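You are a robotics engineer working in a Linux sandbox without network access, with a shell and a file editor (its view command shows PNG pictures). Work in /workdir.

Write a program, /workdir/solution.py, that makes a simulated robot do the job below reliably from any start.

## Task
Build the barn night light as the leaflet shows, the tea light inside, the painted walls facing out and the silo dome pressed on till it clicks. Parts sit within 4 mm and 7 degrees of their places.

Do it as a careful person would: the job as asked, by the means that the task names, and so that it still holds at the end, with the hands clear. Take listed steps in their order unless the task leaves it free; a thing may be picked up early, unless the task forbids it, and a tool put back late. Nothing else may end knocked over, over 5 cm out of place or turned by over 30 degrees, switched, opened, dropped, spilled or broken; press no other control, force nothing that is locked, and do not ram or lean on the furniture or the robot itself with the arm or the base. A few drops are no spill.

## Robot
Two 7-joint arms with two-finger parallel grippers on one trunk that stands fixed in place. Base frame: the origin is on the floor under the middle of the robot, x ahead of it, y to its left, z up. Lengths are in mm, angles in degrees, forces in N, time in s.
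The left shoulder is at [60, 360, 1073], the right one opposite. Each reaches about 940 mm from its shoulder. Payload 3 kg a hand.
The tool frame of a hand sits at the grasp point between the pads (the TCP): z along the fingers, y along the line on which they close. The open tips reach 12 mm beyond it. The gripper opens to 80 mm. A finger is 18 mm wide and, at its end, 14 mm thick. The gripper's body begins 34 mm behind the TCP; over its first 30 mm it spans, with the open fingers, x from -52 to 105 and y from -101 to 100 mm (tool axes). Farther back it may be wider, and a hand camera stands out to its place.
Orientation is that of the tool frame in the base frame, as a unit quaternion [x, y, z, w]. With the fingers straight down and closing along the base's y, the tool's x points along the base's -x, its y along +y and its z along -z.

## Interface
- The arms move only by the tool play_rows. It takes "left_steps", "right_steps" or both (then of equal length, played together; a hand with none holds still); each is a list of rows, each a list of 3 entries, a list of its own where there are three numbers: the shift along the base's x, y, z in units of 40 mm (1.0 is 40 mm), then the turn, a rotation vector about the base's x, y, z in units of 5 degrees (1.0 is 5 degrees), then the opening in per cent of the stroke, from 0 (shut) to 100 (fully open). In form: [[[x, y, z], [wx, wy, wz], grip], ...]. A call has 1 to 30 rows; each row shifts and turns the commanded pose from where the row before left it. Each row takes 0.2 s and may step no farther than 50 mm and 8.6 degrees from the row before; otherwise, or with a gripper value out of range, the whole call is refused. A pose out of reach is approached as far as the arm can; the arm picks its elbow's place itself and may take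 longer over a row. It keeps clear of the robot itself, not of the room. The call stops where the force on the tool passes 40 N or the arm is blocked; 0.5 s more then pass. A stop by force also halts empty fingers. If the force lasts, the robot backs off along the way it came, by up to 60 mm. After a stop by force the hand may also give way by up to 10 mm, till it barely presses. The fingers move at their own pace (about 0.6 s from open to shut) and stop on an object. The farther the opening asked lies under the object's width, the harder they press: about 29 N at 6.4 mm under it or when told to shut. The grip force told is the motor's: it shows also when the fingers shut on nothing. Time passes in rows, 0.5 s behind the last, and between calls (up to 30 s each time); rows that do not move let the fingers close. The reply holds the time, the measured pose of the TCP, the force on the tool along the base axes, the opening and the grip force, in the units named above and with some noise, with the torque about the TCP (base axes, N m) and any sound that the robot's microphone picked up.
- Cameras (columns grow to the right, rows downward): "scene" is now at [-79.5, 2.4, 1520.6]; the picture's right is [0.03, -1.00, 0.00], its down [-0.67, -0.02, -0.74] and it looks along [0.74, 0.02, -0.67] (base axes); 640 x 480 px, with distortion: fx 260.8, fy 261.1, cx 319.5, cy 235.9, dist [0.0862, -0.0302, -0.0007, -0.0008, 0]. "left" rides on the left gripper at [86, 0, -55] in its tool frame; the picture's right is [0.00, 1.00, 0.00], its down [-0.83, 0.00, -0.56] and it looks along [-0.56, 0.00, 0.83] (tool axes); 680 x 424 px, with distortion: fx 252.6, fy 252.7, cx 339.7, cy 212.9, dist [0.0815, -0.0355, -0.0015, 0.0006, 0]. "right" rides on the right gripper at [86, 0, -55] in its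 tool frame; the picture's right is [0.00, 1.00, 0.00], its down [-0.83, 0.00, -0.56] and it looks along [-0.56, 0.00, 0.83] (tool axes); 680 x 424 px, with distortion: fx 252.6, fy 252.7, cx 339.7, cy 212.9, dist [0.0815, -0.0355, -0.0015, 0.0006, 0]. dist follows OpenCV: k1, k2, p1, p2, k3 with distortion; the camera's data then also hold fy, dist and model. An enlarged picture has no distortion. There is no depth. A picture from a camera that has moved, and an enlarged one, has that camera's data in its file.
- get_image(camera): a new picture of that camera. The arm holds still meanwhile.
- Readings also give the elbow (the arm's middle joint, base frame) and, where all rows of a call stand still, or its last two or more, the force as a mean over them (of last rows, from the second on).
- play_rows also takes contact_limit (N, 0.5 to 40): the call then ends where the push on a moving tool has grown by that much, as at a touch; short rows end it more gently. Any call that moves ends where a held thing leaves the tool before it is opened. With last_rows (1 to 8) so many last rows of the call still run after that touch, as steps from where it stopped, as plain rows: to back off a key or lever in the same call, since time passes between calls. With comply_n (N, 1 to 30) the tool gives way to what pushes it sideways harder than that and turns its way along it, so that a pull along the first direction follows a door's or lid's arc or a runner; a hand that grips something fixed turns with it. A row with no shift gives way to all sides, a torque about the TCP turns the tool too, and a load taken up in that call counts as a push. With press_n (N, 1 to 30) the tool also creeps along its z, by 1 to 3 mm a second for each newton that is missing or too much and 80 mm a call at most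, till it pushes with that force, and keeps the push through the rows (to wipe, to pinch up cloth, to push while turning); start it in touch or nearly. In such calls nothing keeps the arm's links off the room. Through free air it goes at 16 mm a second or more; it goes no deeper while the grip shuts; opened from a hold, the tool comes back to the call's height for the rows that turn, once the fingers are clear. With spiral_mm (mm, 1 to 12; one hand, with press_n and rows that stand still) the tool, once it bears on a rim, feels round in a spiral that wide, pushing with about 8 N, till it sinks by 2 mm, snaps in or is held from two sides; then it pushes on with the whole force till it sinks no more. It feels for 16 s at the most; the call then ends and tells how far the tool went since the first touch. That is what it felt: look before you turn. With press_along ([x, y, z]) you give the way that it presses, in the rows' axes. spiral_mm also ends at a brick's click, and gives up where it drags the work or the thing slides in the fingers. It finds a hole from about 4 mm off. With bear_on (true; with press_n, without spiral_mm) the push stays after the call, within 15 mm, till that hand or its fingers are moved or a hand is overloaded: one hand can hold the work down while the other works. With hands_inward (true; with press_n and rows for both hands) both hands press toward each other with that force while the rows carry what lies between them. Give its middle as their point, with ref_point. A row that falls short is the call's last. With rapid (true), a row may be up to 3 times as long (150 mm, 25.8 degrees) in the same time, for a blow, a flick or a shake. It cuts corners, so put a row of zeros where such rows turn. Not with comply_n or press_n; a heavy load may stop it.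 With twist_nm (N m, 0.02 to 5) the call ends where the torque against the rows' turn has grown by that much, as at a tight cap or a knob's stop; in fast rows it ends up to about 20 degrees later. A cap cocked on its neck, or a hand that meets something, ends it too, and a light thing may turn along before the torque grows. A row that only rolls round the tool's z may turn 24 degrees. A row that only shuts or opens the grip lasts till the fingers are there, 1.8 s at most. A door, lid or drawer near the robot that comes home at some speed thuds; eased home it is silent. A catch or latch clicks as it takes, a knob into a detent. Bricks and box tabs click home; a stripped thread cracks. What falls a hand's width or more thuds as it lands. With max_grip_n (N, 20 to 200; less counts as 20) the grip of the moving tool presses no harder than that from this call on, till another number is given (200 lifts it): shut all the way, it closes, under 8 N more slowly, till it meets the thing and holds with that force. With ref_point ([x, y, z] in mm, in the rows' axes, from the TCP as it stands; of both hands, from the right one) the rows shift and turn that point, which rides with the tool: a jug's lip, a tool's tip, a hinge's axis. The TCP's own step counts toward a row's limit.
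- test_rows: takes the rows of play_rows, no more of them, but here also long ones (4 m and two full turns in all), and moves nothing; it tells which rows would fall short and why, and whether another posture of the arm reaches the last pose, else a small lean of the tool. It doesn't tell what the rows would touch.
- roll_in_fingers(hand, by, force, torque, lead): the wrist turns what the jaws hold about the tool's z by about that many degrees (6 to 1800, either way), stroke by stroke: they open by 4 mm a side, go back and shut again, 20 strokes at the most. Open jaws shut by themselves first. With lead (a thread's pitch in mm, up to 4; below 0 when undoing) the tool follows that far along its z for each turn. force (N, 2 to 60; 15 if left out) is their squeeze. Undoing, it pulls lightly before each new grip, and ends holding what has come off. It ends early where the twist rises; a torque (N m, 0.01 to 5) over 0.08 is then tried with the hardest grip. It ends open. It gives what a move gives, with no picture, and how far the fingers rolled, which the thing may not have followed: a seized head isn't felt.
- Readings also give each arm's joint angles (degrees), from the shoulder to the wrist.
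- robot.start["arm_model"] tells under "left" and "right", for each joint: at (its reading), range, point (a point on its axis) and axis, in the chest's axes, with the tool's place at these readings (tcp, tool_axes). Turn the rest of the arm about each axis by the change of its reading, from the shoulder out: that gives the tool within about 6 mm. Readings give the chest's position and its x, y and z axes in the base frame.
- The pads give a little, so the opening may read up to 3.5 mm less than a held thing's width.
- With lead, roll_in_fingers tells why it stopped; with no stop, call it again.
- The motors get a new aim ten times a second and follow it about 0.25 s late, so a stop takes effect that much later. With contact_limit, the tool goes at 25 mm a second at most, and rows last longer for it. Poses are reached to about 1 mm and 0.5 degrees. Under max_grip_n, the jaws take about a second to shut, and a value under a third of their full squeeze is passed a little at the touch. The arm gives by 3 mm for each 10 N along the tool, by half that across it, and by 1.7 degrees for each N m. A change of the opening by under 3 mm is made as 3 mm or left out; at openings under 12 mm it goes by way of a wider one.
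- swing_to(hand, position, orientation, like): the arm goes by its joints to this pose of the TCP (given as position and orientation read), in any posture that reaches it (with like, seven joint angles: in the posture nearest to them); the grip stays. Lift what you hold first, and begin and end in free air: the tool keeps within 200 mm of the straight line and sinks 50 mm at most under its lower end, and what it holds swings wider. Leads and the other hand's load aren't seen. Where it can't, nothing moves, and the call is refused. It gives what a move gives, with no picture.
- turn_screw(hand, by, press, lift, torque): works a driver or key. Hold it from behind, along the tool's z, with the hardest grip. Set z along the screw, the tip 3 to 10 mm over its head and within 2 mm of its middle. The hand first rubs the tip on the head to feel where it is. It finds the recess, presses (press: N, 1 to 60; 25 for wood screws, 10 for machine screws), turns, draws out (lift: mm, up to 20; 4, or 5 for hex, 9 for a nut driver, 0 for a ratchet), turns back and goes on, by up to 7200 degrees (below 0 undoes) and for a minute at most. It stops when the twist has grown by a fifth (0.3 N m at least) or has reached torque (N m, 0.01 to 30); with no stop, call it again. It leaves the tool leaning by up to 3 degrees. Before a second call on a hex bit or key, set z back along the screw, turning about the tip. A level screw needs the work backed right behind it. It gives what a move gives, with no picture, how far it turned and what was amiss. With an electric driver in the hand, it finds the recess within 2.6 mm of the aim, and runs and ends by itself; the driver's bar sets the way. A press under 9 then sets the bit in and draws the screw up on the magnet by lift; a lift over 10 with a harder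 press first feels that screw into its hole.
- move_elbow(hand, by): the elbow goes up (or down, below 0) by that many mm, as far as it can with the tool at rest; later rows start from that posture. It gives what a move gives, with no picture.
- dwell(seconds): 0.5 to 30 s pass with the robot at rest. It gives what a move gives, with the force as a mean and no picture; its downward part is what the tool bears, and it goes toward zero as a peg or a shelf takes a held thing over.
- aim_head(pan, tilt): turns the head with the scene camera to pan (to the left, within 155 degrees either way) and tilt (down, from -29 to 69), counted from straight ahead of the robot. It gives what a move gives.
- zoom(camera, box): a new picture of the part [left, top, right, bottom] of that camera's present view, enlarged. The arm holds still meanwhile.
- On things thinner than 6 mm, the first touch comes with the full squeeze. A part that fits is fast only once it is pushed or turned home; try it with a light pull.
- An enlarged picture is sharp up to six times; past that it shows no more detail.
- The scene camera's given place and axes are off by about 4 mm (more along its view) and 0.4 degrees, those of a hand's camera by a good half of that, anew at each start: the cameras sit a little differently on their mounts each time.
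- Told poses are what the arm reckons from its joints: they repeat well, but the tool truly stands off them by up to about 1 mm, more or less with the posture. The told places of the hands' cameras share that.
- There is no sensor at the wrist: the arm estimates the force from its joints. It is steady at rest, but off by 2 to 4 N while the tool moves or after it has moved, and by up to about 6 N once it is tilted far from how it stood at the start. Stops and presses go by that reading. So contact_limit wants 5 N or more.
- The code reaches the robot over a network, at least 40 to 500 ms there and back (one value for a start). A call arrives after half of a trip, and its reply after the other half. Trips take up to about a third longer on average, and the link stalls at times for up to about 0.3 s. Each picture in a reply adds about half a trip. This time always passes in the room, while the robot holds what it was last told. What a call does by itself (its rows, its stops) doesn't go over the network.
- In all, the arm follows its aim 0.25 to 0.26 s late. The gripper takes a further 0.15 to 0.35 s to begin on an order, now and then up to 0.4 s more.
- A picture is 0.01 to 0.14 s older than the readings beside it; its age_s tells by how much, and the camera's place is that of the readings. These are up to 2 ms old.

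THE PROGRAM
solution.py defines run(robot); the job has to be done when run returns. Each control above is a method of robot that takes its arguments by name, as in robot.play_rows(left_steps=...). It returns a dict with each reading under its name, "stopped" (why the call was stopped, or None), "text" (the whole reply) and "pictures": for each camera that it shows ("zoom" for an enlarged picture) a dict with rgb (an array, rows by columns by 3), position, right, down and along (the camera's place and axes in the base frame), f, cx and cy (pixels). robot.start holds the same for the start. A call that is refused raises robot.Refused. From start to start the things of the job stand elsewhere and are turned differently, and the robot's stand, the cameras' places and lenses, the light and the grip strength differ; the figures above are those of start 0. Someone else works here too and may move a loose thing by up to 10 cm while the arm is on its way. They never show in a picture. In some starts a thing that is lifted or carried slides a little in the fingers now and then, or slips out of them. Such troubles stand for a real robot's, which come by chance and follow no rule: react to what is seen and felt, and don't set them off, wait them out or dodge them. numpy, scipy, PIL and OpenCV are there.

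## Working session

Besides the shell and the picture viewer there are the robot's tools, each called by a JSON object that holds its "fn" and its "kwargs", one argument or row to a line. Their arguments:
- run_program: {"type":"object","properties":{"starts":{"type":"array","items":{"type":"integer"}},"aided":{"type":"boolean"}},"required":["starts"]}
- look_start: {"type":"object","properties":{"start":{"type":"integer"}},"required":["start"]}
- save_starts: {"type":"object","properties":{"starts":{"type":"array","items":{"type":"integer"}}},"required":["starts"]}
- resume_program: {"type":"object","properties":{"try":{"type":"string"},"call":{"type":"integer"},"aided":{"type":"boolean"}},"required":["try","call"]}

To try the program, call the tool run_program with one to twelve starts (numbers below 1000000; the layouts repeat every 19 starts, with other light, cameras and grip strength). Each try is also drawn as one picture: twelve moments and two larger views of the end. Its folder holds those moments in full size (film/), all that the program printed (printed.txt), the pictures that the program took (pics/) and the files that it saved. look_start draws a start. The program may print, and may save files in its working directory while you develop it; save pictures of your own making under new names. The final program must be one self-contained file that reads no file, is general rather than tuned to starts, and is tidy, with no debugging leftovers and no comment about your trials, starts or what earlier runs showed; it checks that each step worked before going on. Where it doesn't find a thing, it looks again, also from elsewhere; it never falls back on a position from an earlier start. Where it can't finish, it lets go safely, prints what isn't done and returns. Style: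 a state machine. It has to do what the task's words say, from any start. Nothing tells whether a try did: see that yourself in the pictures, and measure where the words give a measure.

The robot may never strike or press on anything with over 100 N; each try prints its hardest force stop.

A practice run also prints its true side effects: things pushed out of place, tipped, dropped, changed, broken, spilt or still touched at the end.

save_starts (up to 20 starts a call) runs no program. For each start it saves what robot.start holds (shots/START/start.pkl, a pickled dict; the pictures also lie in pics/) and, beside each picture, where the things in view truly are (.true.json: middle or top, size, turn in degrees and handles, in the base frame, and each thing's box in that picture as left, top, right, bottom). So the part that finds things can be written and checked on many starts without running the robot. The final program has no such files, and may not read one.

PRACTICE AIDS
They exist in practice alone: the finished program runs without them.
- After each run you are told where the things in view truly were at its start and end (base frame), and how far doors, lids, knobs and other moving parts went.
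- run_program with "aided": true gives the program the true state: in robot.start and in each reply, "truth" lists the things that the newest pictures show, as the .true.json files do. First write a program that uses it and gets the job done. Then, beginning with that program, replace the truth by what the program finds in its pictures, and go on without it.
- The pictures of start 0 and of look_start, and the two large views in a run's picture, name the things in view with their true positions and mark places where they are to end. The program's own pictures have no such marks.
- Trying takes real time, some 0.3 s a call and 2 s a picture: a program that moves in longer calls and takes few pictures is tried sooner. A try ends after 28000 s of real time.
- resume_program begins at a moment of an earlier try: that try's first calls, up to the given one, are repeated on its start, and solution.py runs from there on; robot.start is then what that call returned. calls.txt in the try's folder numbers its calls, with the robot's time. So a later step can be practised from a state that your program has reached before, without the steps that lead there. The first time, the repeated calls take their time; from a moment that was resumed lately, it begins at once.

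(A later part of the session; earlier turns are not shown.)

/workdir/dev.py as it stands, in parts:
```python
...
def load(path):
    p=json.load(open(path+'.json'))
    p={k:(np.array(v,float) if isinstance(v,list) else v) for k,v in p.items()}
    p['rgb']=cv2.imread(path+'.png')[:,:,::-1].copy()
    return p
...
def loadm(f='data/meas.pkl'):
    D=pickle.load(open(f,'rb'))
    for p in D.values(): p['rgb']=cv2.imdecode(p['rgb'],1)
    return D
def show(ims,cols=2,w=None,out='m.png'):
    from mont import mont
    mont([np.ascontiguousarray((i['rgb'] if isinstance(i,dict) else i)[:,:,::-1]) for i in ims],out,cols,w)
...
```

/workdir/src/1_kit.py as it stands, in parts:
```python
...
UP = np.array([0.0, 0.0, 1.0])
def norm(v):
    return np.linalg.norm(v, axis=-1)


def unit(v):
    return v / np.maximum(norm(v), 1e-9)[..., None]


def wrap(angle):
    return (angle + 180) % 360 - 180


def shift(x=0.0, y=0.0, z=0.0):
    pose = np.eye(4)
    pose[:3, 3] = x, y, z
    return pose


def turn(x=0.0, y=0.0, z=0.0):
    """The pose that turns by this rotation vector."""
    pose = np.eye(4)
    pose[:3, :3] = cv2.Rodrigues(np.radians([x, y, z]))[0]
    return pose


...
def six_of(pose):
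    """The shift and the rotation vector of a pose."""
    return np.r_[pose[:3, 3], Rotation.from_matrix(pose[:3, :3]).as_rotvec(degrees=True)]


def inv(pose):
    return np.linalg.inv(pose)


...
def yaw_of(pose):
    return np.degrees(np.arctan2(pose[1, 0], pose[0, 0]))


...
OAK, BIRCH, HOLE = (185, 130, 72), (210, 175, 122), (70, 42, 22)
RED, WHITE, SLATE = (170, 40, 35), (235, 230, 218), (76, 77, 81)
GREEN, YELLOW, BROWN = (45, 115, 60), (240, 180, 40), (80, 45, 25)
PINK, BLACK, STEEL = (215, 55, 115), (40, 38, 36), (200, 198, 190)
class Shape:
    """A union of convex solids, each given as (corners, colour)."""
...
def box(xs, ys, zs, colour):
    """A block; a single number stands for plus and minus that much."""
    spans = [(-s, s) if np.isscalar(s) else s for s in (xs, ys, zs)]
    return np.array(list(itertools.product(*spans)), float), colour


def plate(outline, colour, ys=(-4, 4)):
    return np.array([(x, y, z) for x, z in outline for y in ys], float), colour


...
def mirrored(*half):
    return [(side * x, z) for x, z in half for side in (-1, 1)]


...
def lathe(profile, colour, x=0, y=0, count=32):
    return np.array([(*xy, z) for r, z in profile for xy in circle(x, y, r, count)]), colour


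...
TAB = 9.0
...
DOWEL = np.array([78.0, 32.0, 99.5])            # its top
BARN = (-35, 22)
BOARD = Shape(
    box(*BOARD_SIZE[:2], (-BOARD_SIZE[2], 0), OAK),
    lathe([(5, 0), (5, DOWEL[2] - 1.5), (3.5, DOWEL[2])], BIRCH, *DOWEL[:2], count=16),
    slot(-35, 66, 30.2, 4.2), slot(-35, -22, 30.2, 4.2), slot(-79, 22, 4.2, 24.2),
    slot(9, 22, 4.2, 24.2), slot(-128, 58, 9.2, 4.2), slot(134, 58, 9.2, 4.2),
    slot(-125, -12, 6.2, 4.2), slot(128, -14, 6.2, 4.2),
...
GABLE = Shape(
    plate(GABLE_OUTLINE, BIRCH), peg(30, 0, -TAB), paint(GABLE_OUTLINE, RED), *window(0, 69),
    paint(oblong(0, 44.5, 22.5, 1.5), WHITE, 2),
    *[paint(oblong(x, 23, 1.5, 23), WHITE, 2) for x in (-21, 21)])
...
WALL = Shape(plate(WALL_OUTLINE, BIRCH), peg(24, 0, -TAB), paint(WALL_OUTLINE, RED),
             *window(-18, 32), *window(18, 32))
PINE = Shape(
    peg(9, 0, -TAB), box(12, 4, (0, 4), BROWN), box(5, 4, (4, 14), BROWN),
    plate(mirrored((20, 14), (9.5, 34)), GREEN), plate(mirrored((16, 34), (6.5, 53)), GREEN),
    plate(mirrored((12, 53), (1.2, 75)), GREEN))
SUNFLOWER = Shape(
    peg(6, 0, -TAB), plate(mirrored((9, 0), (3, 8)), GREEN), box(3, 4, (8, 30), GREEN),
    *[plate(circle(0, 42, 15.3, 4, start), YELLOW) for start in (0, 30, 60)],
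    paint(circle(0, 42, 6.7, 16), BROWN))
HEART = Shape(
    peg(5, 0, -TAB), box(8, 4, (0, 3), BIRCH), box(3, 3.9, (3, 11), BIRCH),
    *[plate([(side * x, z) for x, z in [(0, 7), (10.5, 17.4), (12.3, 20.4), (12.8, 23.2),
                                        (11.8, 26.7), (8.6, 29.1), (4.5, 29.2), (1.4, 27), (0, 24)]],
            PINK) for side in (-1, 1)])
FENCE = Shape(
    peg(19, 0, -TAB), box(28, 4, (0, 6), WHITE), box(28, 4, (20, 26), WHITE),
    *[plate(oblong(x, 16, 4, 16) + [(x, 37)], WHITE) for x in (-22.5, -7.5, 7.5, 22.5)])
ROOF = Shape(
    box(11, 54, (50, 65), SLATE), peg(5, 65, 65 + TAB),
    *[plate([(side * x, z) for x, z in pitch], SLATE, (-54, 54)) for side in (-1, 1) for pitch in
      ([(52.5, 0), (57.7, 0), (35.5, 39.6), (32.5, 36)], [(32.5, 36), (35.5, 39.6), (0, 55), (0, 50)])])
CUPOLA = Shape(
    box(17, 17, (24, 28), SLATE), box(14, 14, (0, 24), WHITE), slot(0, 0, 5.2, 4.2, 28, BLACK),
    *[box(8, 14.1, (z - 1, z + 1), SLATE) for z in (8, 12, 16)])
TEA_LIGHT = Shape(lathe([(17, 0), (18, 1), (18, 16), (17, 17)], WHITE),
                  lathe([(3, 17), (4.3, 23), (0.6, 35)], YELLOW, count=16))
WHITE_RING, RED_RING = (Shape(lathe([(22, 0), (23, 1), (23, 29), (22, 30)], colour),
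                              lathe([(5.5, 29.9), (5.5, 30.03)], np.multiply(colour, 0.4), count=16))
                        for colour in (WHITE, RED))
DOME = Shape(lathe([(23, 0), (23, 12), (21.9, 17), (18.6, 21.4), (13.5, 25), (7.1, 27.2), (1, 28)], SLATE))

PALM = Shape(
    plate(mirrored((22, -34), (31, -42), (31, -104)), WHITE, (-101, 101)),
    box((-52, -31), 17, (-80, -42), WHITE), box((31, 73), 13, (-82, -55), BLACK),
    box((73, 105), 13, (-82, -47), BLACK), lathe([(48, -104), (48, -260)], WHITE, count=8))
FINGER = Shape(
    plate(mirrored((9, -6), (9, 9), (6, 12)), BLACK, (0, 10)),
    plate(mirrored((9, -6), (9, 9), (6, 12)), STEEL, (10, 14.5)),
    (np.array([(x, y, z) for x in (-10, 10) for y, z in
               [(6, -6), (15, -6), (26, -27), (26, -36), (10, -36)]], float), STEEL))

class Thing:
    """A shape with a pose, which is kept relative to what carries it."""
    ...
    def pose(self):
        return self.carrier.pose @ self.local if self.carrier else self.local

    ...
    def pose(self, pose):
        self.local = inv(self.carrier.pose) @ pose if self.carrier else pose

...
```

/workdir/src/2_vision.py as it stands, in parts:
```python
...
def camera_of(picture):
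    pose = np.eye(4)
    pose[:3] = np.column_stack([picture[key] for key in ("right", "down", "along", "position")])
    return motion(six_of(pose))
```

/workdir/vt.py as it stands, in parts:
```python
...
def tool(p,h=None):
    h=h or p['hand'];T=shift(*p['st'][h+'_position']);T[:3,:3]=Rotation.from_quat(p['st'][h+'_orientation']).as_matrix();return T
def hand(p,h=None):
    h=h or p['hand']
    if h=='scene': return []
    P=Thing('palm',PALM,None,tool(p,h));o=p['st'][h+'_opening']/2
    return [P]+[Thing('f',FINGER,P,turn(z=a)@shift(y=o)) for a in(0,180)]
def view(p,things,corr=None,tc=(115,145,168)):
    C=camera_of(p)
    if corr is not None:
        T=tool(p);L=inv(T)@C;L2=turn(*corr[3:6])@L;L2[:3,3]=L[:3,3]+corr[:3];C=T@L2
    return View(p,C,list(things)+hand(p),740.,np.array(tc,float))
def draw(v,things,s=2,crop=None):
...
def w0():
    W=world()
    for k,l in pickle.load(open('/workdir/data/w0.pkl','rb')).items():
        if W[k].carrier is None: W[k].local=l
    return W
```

View /workdir/m.png

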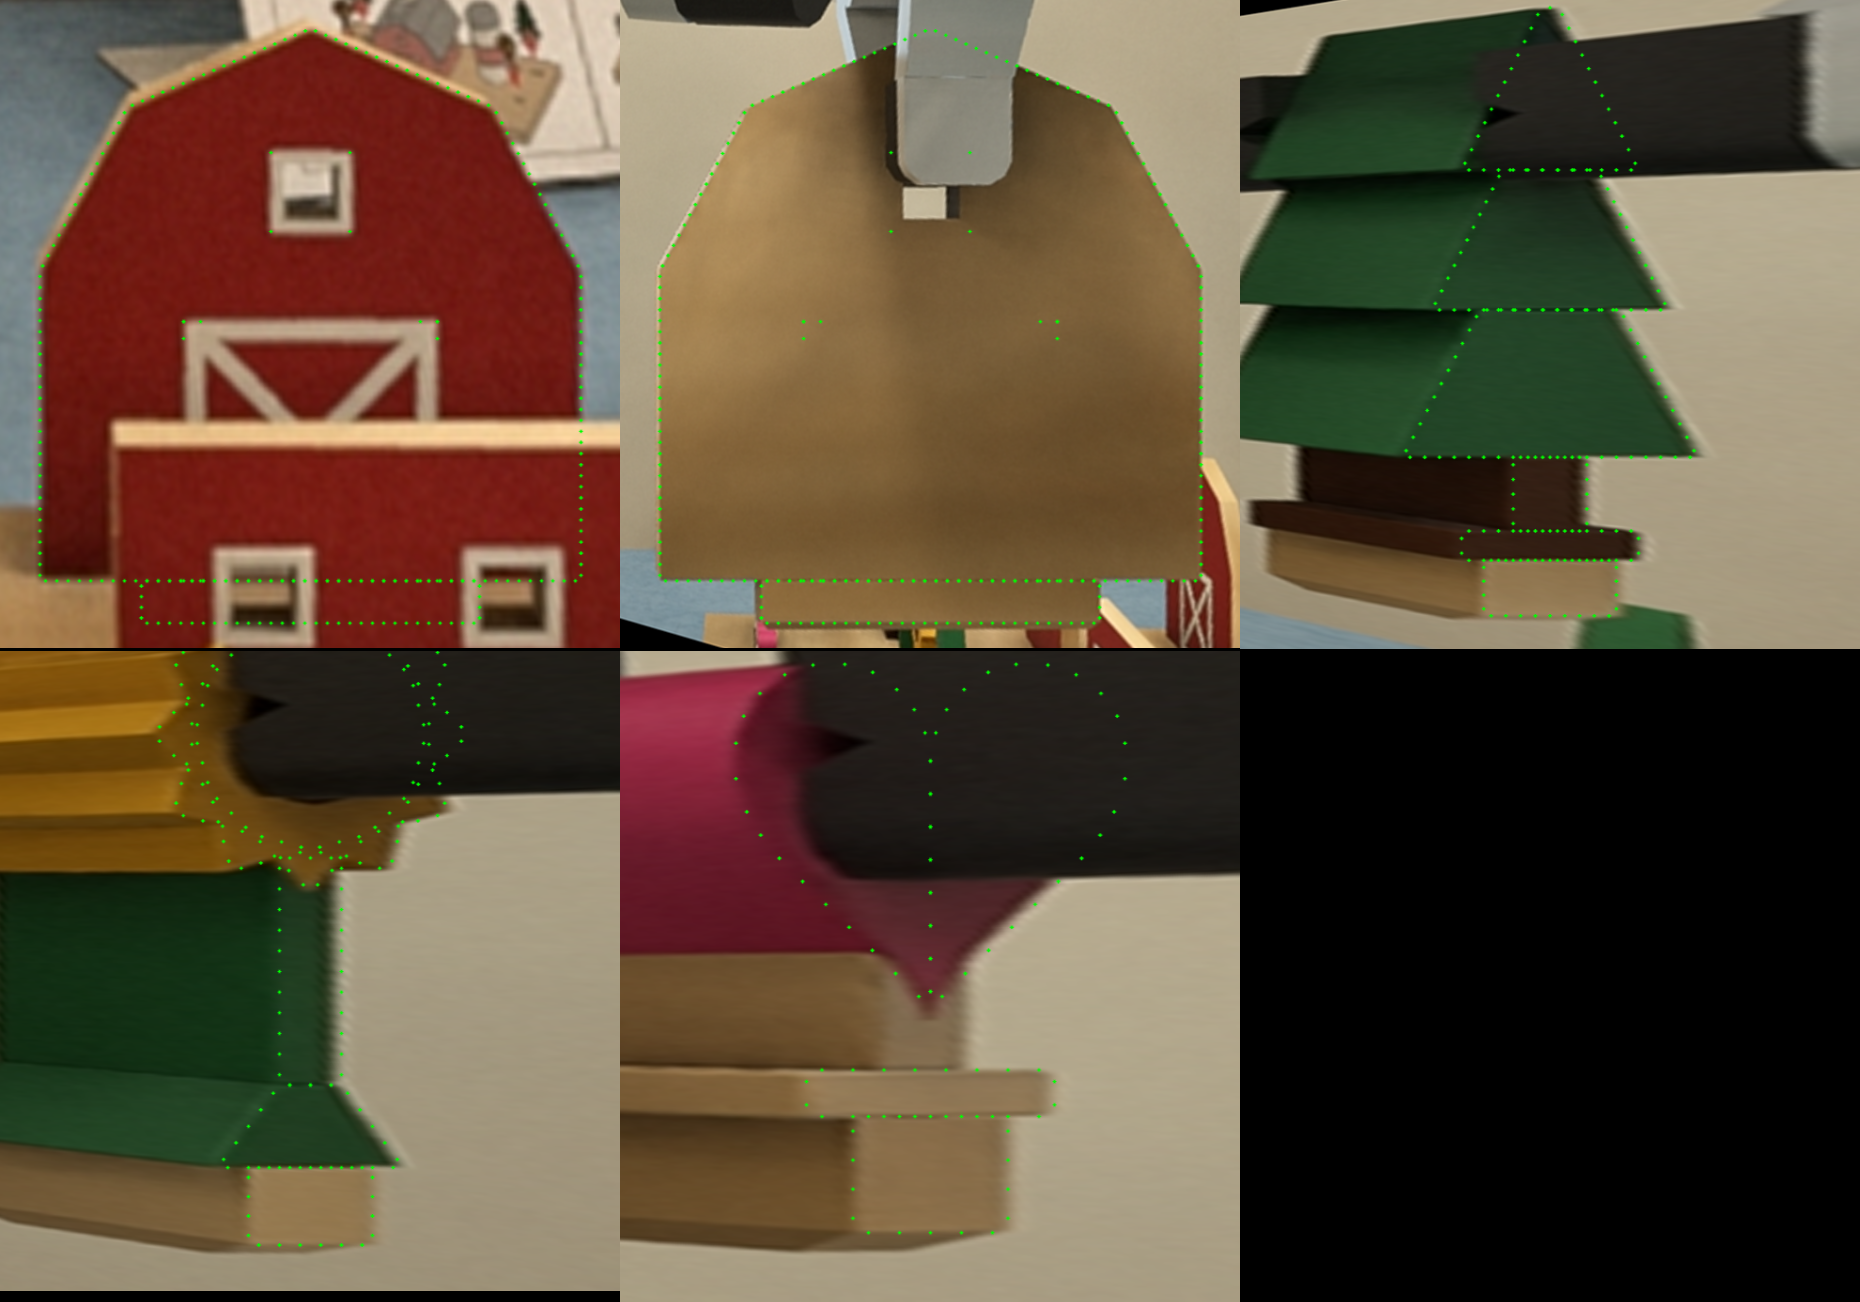

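```bash
cd /workdir && cat > t5.py <<'E'
from vt import *
for i in range(0,19,3):
    s=pickle.load(open(f'shots/{i}/start.pkl','rb'));p=dict(s['pictures']['left'],st=s,hand='left')
    print(six_of(inv(tool(p))@camera_of(p)),p['f'],p['cx'],p['cy'],s['pictures']['scene']['position'],s['pictures']['scene']['f'],s['head pan, tilt'],s['chest position'],s['left_position'])
print(p['along'],p['position'],list(p))
def posture(pose,sh,sg):
    z=pose[:3,2];fl=pose[:3,3]-207*z;fo=unit(fl-sh)
    for _ in range(4):
        n=-unit(fo-(fo@z)*z);d=fl+88*n-sh;L=norm(d)
        e=np.arcsin(d[2]/L)-np.arccos(min(1,(L*L+392.8**2-326.6**2)/(2*L*392.8)))-np.radians(12.1)
        fo=np.r_[np.cos(e)*unit(d[:2]),np.sin(e)]
    return 719.4-L,np.degrees(np.arccos(fo@z)),sg*np.degrees(np.arctan2(pose[:3,1]@n,pose[:3,0]@n))
D=loadm()
for k in('boardR1','boardR3','roof0','roof2','boardL2','boardL3','rack1'):
    p=D[k];h=p['hand'];sg=1 if h=='left' else -1
    print(k,np.array(posture(tool(p),np.array([60,360*sg,1073]),sg)),p['st'][h+'_joint angles'])
d=loadm('data/d23.pkl');p=d['b1'];print(np.array(posture(tool(p),np.array([60,-360,1073]),-1)),p['st']['right_joint angles'])
print(d['s0']['position'],d['s0']['st']['text'][:300])
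# dome radius
for r,h0,h1 in((24,12,28),(24,12,30),(24,10,30),(24,14,30),(25,12,30),(24,12,29)):
  t=np.radians([0,15,30,45,60,75,88]);S=Shape(lathe([(r,0)]+list(zip(r*np.cos(t),h0+(h1-h0)*np.sin(t))),SLATE));o=[]
  for k in('dome0','roof1','roof2'):
    W=w0();W['dome'].shape=S;p=D[k];v=view(p,W.values(),C0[p['hand']],(120,148,160));m=v.fit(W['dome'],(5,5,0,0,0,0),5);o.append((W['dome'].pose[:2,3],round(float(m.share),2)))
  print(r,h0,h1,o)
E
python t5.py
```

```text
[ 85.     0.4  -54.2  -26.8  -26.8   87.07] 252.6 339.7 212.9 [ -79.5    2.4 1520.6] 260.8 [1.6, 41.9] [-0.0, -0.1, 1073.1] [541.4, 293.8, 1079.8]
[ 84.7    0.23 -54.1  -26.81 -26.79  87.05] 252.6 339.7 212.9 [ -82.2    8.3 1516.3] 290.9 [5.8, 44.9] [-0.1, -0.1, 1073.1] [572.9, 329.3, 1005.7]
[ 85.11   0.2  -54.53 -26.86 -26.81  87.11] 252.6 339.7 212.9 [ -81.3    9.  1518. ] 266.7 [6.2, 43.7] [0.1, -0.1, 1072.9] [498.7, 277.3, 1066.7]
[ 84.91   0.4  -54.33 -26.79 -26.81  87.15] 252.6 339.7 212.9 [ -80.3    0.1 1519. ] 258.5 [0.1, 43.0] [-0.1, -0.1, 1073.0] [653.5, 192.5, 1089.3]
[ 84.9    0.47 -54.5  -26.82 -26.75  87.13] 252.6 339.7 212.9 [ -80.6   10.5 1519.6] 252.3 [7.2, 42.6] [0.2, -0.2, 1073.1] [325.2, 685.8, 1038.0]
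[ 84.89   0.27 -54.37 -26.64 -26.8   87.07] 252.6 339.7 212.9 [ -79.9   -1.8 1519.7] 253.6 [-1.2, 42.5] [-0.0, -0.1, 1073.0] [584.0, 357.0, 1080.2]
[ 84.9    0.57 -54.3  -26.8  -26.68  87.04] 252.6 339.7 212.9 [ -80.7    5.2 1518.4] 249.3 [3.6, 43.4] [-0.1, 0.2, 1073.3] [502.9, 176.9, 984.3]
[ 0.56  0.   -0.83] [ 418.   177.3 1038.6] ['position', 'right', 'down', 'along', 'f', 'cx', 'cy', 'fy', 'dist', 'model', 'age_s', 'rgb', 'st', 'hand']
boardR1 [ 21.74  71.56 -58.67] [13.6, 53.9, 14.2, 54.8, -12.0, 72.3, -54.2]
boardR3 [174.36  23.14  63.19] [44.1, 30.8, -12.6, 110.0, -22.2, 20.2, 53.7]
roof0 [33.52 63.9   4.09] [6.4, 49.0, 0.5, 61.9, -0.8, 63.9, 4.3]
roof2 [ 0.   77.16 81.53] [29.2, 76.4, -43.0, 25.4, 21.9, 77.9, 73.7]
boardL2 [ 1.22 81.62 64.09] [12.7, 77.7, 67.8, 26.2, -64.8, 91.7, 73.6]
boardL3 [24.87 67.78 28.55] [-2.1, 73.2, 71.7, 53.3, -67.9, 84.2, 47.8]
rack1 [331.33   9.79 -83.21] [6.0, -1.4, -2.0, 153.1, 30.6, 3.4, -33.9]
[ 83.32  21.98 -88.51] [3.8, 57.8, 25.6, 80.2, -41.3, 28.0, -66.0]
[ -79.6    4.6 1520.6] 2.16 times; it has an f, cx and cy of its own
24 12 28 [(array([ 819.93, -339.8 ]), 0.5), (array([ 820.  , -338.48]), 1.0), (array([ 818.23, -336.52]), 1.0)]
24 12 30 [(array([ 818.77, -339.05]), 0.77), (array([ 815.72, -337.17]), 1.0), (array([ 817.97, -336.16]), 0.71)]
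24 10 30 [(array([ 819.33, -339.39]), 0.73), (array([ 816.64, -337.08]), 1.0), (array([ 818.32, -336.44]), 0.87)]
24 14 30 [(array([ 817.86, -338.74]), 0.6), (array([ 814.64, -337.18]), 1.0), (array([ 817.62, -335.89]), 0.44)]
25 12 30 [(array([ 820.78, -339.02]), 0.44), (array([ 815.38, -338.01]), 1.0), (array([ 816.95, -336.26]), 0.49)]
24 12 29 [(array([ 820.15, -339.39]), 0.82), (array([ 817.88, -337.81]), 1.0), (array([ 818.04, -336.22]), 0.98)]
```

```bash
cd /workdir && cat > t5.py <<'E'
from vt import *
np.set_printoptions(precision=5)
D=loadm()
for h in('left','right'):
    M=np.array([six_of(inv(tool(p))@camera_of(p)) for p in D.values() if p['hand']==h]);print(h,M.mean(0),M.std(0))
p=D['boardL2'];print(p['along'],p['position'],p['f'],p['cx'],p['cy'],p['rgb'].shape,p.get('age_s'))
p=D['tea0'];print(p['f'],p['cx'],p['cy'],p['rgb'].shape);print(p['st']['text'][:900]);print(list(p['st']))
E
python t5.py; sed -n 1,8p runs/013_start19/calls.txt | cut -c1-200
```

```text
left [ 84.90027   0.33023 -54.30438 -26.81538 -26.80678  87.08179] [0.22106 0.20727 0.17993 0.04459 0.04913 0.05339]
right [ 85.10218   0.27258 -55.48298 -26.79116 -26.82895  87.0694 ] [0.28779 0.19916 0.26792 0.03577 0.04177 0.04839]
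[ 0.4516  0.3372 -0.8261] [ 703.7  -57.6 1003.9] 437.3 355.1 277.0 (423, 680, 3) 0.031
1983.9 656.9 210.5 (423, 680, 3)
1 2.0 s swing_to
2 3.9 s swing_to
3 5.3 s aim_head
4 5.7 s zoom
5 6.3 s zoom
6 6.8 s zoom
7 7.3 s zoom
8 10.5 s play_rowsTraceback (most recent call last):
  File "/workdir/t5.py", line 7, in <module>
    p=D['tea0'];print(p['f'],p['cx'],p['cy'],p['rgb'].shape);print(p['st']['text'][:900]);print(list(p['st']))
                                                                   ~~~~~~~^^^^^^^^
KeyError: 'text'
```

```bash
cd /workdir && python - <<'E'
s=open('src/1_kit.py').read()
s=s.replace("DOME = Shape(lathe([(23, 0), (23, 12), (21.9, 17), (18.6, 21.4), (13.5, 25), (7.1, 27.2), (1, 28)], SLATE))",
"DOME = Shape(lathe([(24, 0)] + [(24 * np.cos(a), 12 + 16.7 * np.sin(a))\n                                for a in np.radians([0, 15, 30, 45, 60, 75, 88])], SLATE))")
s=s.replace("box(3, 4, (8, 30), GREEN)","box(2.5, 4, (8, 30), GREEN)").replace("box(3, 3.9, (3, 11), BIRCH)","box(2.5, 3.95, (3, 11), BIRCH)")
open('src/1_kit.py','w').write(s)
E
cat > t5.py <<'E'
from vt import *
D=loadm();ims=[]
for k,p in D.items():
    if p['f']>480: continue
    W=w0();v=view(p,W.values(),C0[p['hand']],(120,148,160));P=v.things[-3];T=P.pose
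    if '_' in k and 'hand' not in k and 'roof' not in k: continue
    m=v.fit(P,(3,3,3,0,0,0),2)
    if m.count>20: print(k,p['hand'],p['st'][p['hand']+'_opening'],round(m.share,2),m.count,six_of(inv(T)@P.pose)[:3])
    P.pose=T
    if k in('boardL0','self8'): ims.append(draw(v,v.things[-2:-1],4,12))
print([i.shape for i in ims]);show(ims,2)
E
python t5.py
```

```text
boardL2 left 80.0 0.61 23 [-0.08 -0.65  0.  ]
boardL3 left 80.0 0.88 34 [-0.89  0.02  0.39]
self8 left 8.2 0.47 245 [-3.75  0.11  2.48]
roof_self right 0.0 0.29 227 [-2.18 -0.43  0.96]
[(601, 536, 3)]
```

View /workdir/m.png

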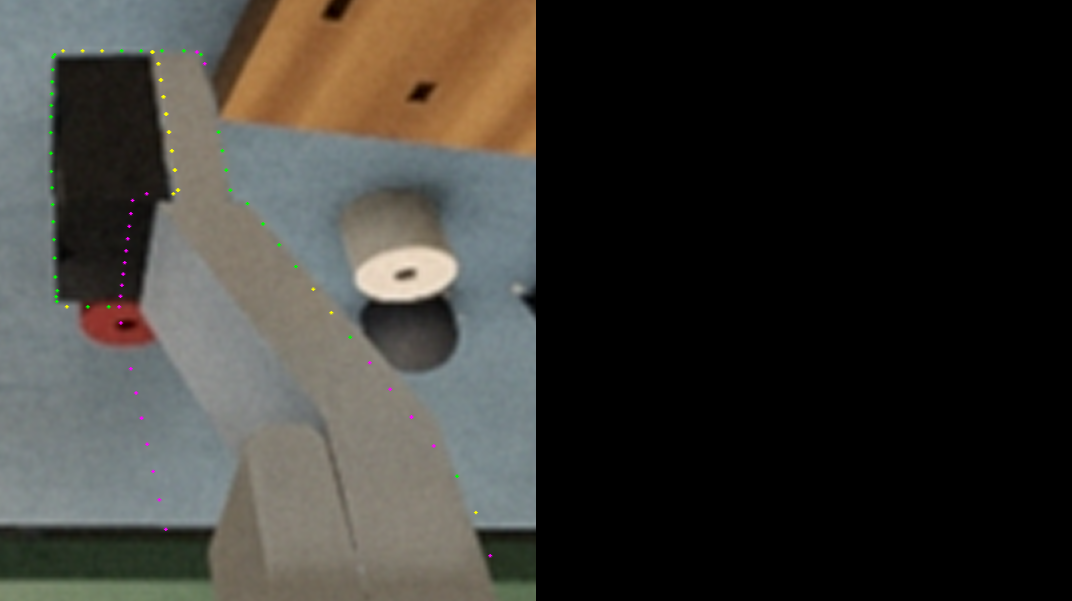

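```bash
cd /workdir && python - <<'E'
s=open('src/1_kit.py').read()
s=s.replace('''    plate(mirrored((9, -6), (9, 9), (6, 12)), BLACK, (0, 10)),
    plate(mirrored((9, -6), (9, 9), (6, 12)), STEEL, (10, 14.5)),''','''    plate(mirrored((9, -5.5), (9, 9), (6, 12)), BLACK, (0, 8.5)),
    plate(mirrored((9, -5.5), (9, 9), (6, 12)), STEEL, (8.5, 14)),''').replace("[(6, -6), (15, -6), (26, -27), (26, -36), (10, -36)]","[(8, -5.5), (14, -5.5), (26, -25), (26, -36), (10, -36)]")
s=s.replace('''box((31, 73), 13, (-82, -55), BLACK),
    box((73, 105), 13, (-82, -47), BLACK),''','''plate([(31, -92), (31, -76), (75, -58), (75, -75)], BLACK, (-13, 13)),
    box((73, 105), 13, (-82, -47), BLACK),''')
open('src/1_kit.py','w').write(s)
E
cat > src/3_arm.py <<'E'
# --------------------------------------------------------------------- moving

DOWN = turn(y=180)          # the tool with its fingers straight down
PAD_MIDDLE = 3.5            # ahead of the TCP
FAST, STEADY, SLOW, CREEP = 32.0, 12.0, 2.5, 0.45      # mm a row


class Trouble(Exception):
    """Something did not go as planned; the job looks afresh and goes on."""


def lean_of(pose):
    """The rotation vector that tips a tool from straight down to this pose."""
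    axis = np.cross(-UP, pose[:3, 2])
    return unit(axis) * np.degrees(np.arctan2(norm(axis), -pose[2, 2]))


def twist_of(pose):
    return yaw_of(turn(*-lean_of(pose)) @ pose @ DOWN)


def raised(pose, by):
    return shift(z=by) @ pose


def make_hand(pose, opening):
    palm = Thing("hand", PALM, None, pose)
    return [palm] + [Thing("finger", FINGER, palm, turn(z=side) @ shift(y=opening / 2)) for side in (0, 180)]


class Arm:
    """One arm with its hand and its camera."""

    def __init__(self, robot, side):
        start = robot.start
        self.robot, self.side, self.sign = robot, side, 1 if side == "left" else -1
        self.shoulder = np.add(start["chest position"], start["arm_model"][side]["point"][0])
        self.hand = make_hand(DOWN, 0)
        self.palm = self.hand[0]
        self.clicked = False
        self.read(start)
        self.grip = min(self.opening, 80.0)
        self.told_mount = inv(self.pose) @ camera_of(start["pictures"][side])
        self.mount = self.told_mount
        self.rest = shift(430, 520 * self.sign, 1050) @ DOWN

    @property
    def pose(self):
        return self.palm.pose

    def read(self, reply):
        pose = shift(*reply[f"{self.side}_position"])
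        pose[:3, :3] = Rotation.from_quat(reply[f"{self.side}_orientation"]).as_matrix()
        self.palm.pose = pose
        self.opening, self.joints = reply[f"{self.side}_opening"], reply[f"{self.side}_joint angles"]
        for finger, model in zip(self.hand[1:], make_hand(pose, self.opening)[1:]):
            finger.local = model.local
        self.clicked |= "click" in reply.get("text", "")

    def posture(self, pose):
        """With the elbow up at this pose: the reach to spare, the wrist's bend and its roll."""
        upper_arm, lower_arm, elbow_kink = 326.6, 392.8, np.radians(12.1)
        along = pose[:3, 2]
        to_flange = pose[:3, 3] - 207 * along - self.shoulder
        forearm = unit(to_flange)
        for _ in range(3):
            crank = unit((forearm @ along) * along - forearm)
            to_wrist = to_flange + 88 * crank
            length = norm(to_wrist)
            cosine = (length ** 2 + lower_arm ** 2 - upper_arm ** 2) / (2 * length * lower_arm)
            rise = np.arcsin(to_wrist[2] / length) - np.arccos(min(cosine, 1)) - elbow_kink
            forearm = np.append(np.cos(rise) * unit(to_wrist[:2]), np.sin(rise))
        bend = np.degrees(np.arccos(forearm @ along)) * np.sign(forearm[2] - along[2])
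        roll = self.sign * np.degrees(np.arctan2(pose[:3, 1] @ crank, pose[:3, 0] @ crank))
        return upper_arm + lower_arm - length, bend, wrap(roll + 45) - 45

    def strain(self, pose):
        """How near a pose is to the arm's limits: 0 if it is easy, inf if it is beyond them."""
        spare, bend, roll = self.posture(pose)
        margins = np.array([spare - 4, bend - 14, 156 - abs(roll + 45)])
        if margins.min() < 0:
            return np.inf
        return 3 * (np.maximum(1 - margins / 22, 0) ** 2).sum()

    def line(self, start, goal, step=FAST):
        """One pose a row from start to goal, turning the way that the wrist can."""
        roll = self.sign * (self.posture(goal)[2] - self.posture(start)[2])
        twist = wrap(twist_of(goal) - twist_of(start) - roll) + roll
        way, tipping = goal[:3, 3] - start[:3, 3], lean_of(goal) - lean_of(start)
        count = int(np.ceil(max(norm(way) / step, np.hypot(twist, norm(tipping)) / 7, 1)))
        paces = np.r_[0.25, 0.6, np.ones(count - 1), 0.6, 0.25] if step > SLOW else np.ones(count)
        return [shift(*start[:3, 3] + t * way) @ turn(*lean_of(start) + t * tipping)
                @ turn(z=twist_of(start) + t * twist) @ DOWN for t in np.cumsum(paces) / paces.sum()]

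    def move(self, *legs, opening=None, touch=None):
        """Goes through the legs, each (pose, mm a row). True if a touch of that force ended it."""
        poses = [self.pose]
        for goal, step in legs:
            poses += self.line(poses[-1], goal, step)
        if opening is not None:
            self.grip = opening
        rows = [[((b[:3, 3] - a[:3, 3]) / 40).tolist(), (six_of(b @ inv(a))[3:] / 5).tolist(), self.grip / 0.8]
                for a, b in zip(poses, poses[1:])]
        limit = {"contact_limit": touch} if touch else {}
        for first in range(0, len(rows), 30):
            reply = self.robot.play_rows(**{f"{self.side}_steps": rows[first:first + 30]}, **limit)
            self.read(reply)
            if reply["stopped"]:
                if touch and "force" in reply["stopped"]:
                    return True
                raise Trouble(reply["stopped"])
        return False

    def set_grip(self, opening):
        self.grip = opening
        rows = [[[0, 0, 0], [0, 0, 0], opening / 0.8]] * 2
        self.read(self.robot.play_rows(**{f"{self.side}_steps": rows}))

    def raise_elbow(self):
        if abs(self.joints[2]) > 25:
            self.read(self.robot.move_elbow(hand=self.side, by=300))

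    def swing_to_rest(self):
        self.read(self.robot.swing_to(hand=self.side, position=self.rest[:3, 3].tolist(),
                                      orientation=[0, 1, 0, 0], like=[-23, -10, 0, 135, 0, 55, -23]))


# --------------------------------------------------------------- the leaflet


@dataclass
class Grasp:
    pose: np.ndarray        # the tool in the part's frame
    width: float
    cost: float


def grasps(width, heights, ways=(0, 180), leans=(0, 6, 13, 20, 28, 36), at=(0, 0)):
    """Grasps with the pads' middle at one of the heights, of which the first is best.

    Way 0 closes along the part's y; the tool leans about the line on which it closes.
    """
    return [Grasp(shift(*at, height) @ turn(z=way) @ turn(y=lean) @ DOWN @ shift(z=-PAD_MIDDLE),
                  width, abs(lean) / 20 + rank / 2)
            for rank, height in enumerate(heights) for way in ways
            for lean in sorted({side * lean for lean in leans for side in (-1, 1)})]


ANY_TURN = tuple(range(0, 360, 15))
ROUND = (TEA_LIGHT, WHITE_RING, RED_RING, DOME)
GRASPS = {
    TEA_LIGHT: grasps(36, (14.5, 16), (0,)),
    GABLE: grasps(8, (80,), leans=(0, 10, 20)),
    WALL: grasps(8, (45, 48.5), leans=(0,)),
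    ROOF: grasps(22, (61, 62.5), (90, -90), (0, 10, 20, 28, 36, 44)),
    CUPOLA: grasps(34, (21.5,), (0, 90, 180, -90)),
    HEART: grasps(8, (20, 24)),
    WHITE_RING: grasps(46, (26,), (0,), (0, 10, 20)),
    RED_RING: grasps(46, (26,), (0,), (0, 10, 20)),
    DOME: grasps(48, (11.5, 13), (0,)),
    SUNFLOWER: grasps(8, (42,)),
    PINE: grasps(8, (60, 68)),
    FENCE: grasps(56, (23,), (90, -90)),
    BOARD: grasps(10, (78, 88), ANY_TURN, (0, 15, 28, 40, 50), DOWEL[:2]),
}


@dataclass
class Step:
    """A part and where it goes."""
    part: Thing
    base: Thing             # None for the table
    seat: np.ndarray        # on the base
    entries: tuple = (TAB,)     # heights over the seat at which the part enters something tight
    short: float = 0.0      # the hand has no room to take it lower than this
    tip: float = 0.0        # it is tipped by this much about its x on the way in
    grasps: list = None

    @property
    def goal(self):
        return self.base.pose @ self.seat if self.base else self.seat

    @property
    def release(self):
        """The part's pose where the hand lets go of it."""
        return self.goal @ shift(z=(self.short - TAB) / 2) @ turn(x=self.tip) @ shift(z=(self.short + TAB) / 2)


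def leaflet(board, rack):
    """The kit's parts in the order in which they go on."""
    def racked(name, shape, x, y):
        return Thing(name, shape, rack, shift(x, y))

    def on_dowel(name, shape, height):
        over = DOWEL[2] - height
        return Step(Thing(name, shape), board, shift(*DOWEL[:2], height), (over,), max(over - 60.5, 0))

    roof, cupola = Thing("roof", ROOF), Thing("cupola", CUPOLA)
    between_gables = (62, 58, 54, TAB)
    return [
        Step(Thing("tea light", TEA_LIGHT), board, shift(*BARN, -3), (3,)),
        Step(racked("front gable", GABLE, 64, 105.5), board, shift(-35, -22)),
        Step(racked("back gable", GABLE, -64, 105.5), board, shift(-35, 66) @ turn(z=180)),
        Step(racked("left wall", WALL, -64, 35), board, shift(-79, 22) @ turn(z=-90), between_gables),
        Step(racked("right wall", WALL, 64, 35), board, shift(9, 22) @ turn(z=90), between_gables,
             short=5.0, tip=-3.0, grasps=grasps(8, (55,), leans=(0,))),
        Step(roof, board, shift(*BARN, 48), (10, 6)),
        Step(cupola, roof, shift(z=65)),
        Step(racked("heart", HEART, 0, -100), cupola, shift(z=28)),
        on_dowel("lower white ring", WHITE_RING, 0),
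        on_dowel("red ring", RED_RING, 30),
        on_dowel("upper white ring", WHITE_RING, 60),
        on_dowel("dome", DOME, 90),
        Step(racked("left sunflower", SUNFLOWER, -32, -35), board, shift(-125, -12)),
        Step(racked("right sunflower", SUNFLOWER, 32, -35), board, shift(128, -14)),
        Step(racked("right pine", PINE, 100, -35), board, shift(134, 58)),
        Step(racked("left pine", PINE, -100, -35), board, shift(-128, 58)),
        Step(racked("right fence", FENCE, 82, -100), board, shift(75, -66)),
        Step(racked("left fence", FENCE, -82, -100), board, shift(-115, -66)),
    ]


E
```

```text
(no output)
```

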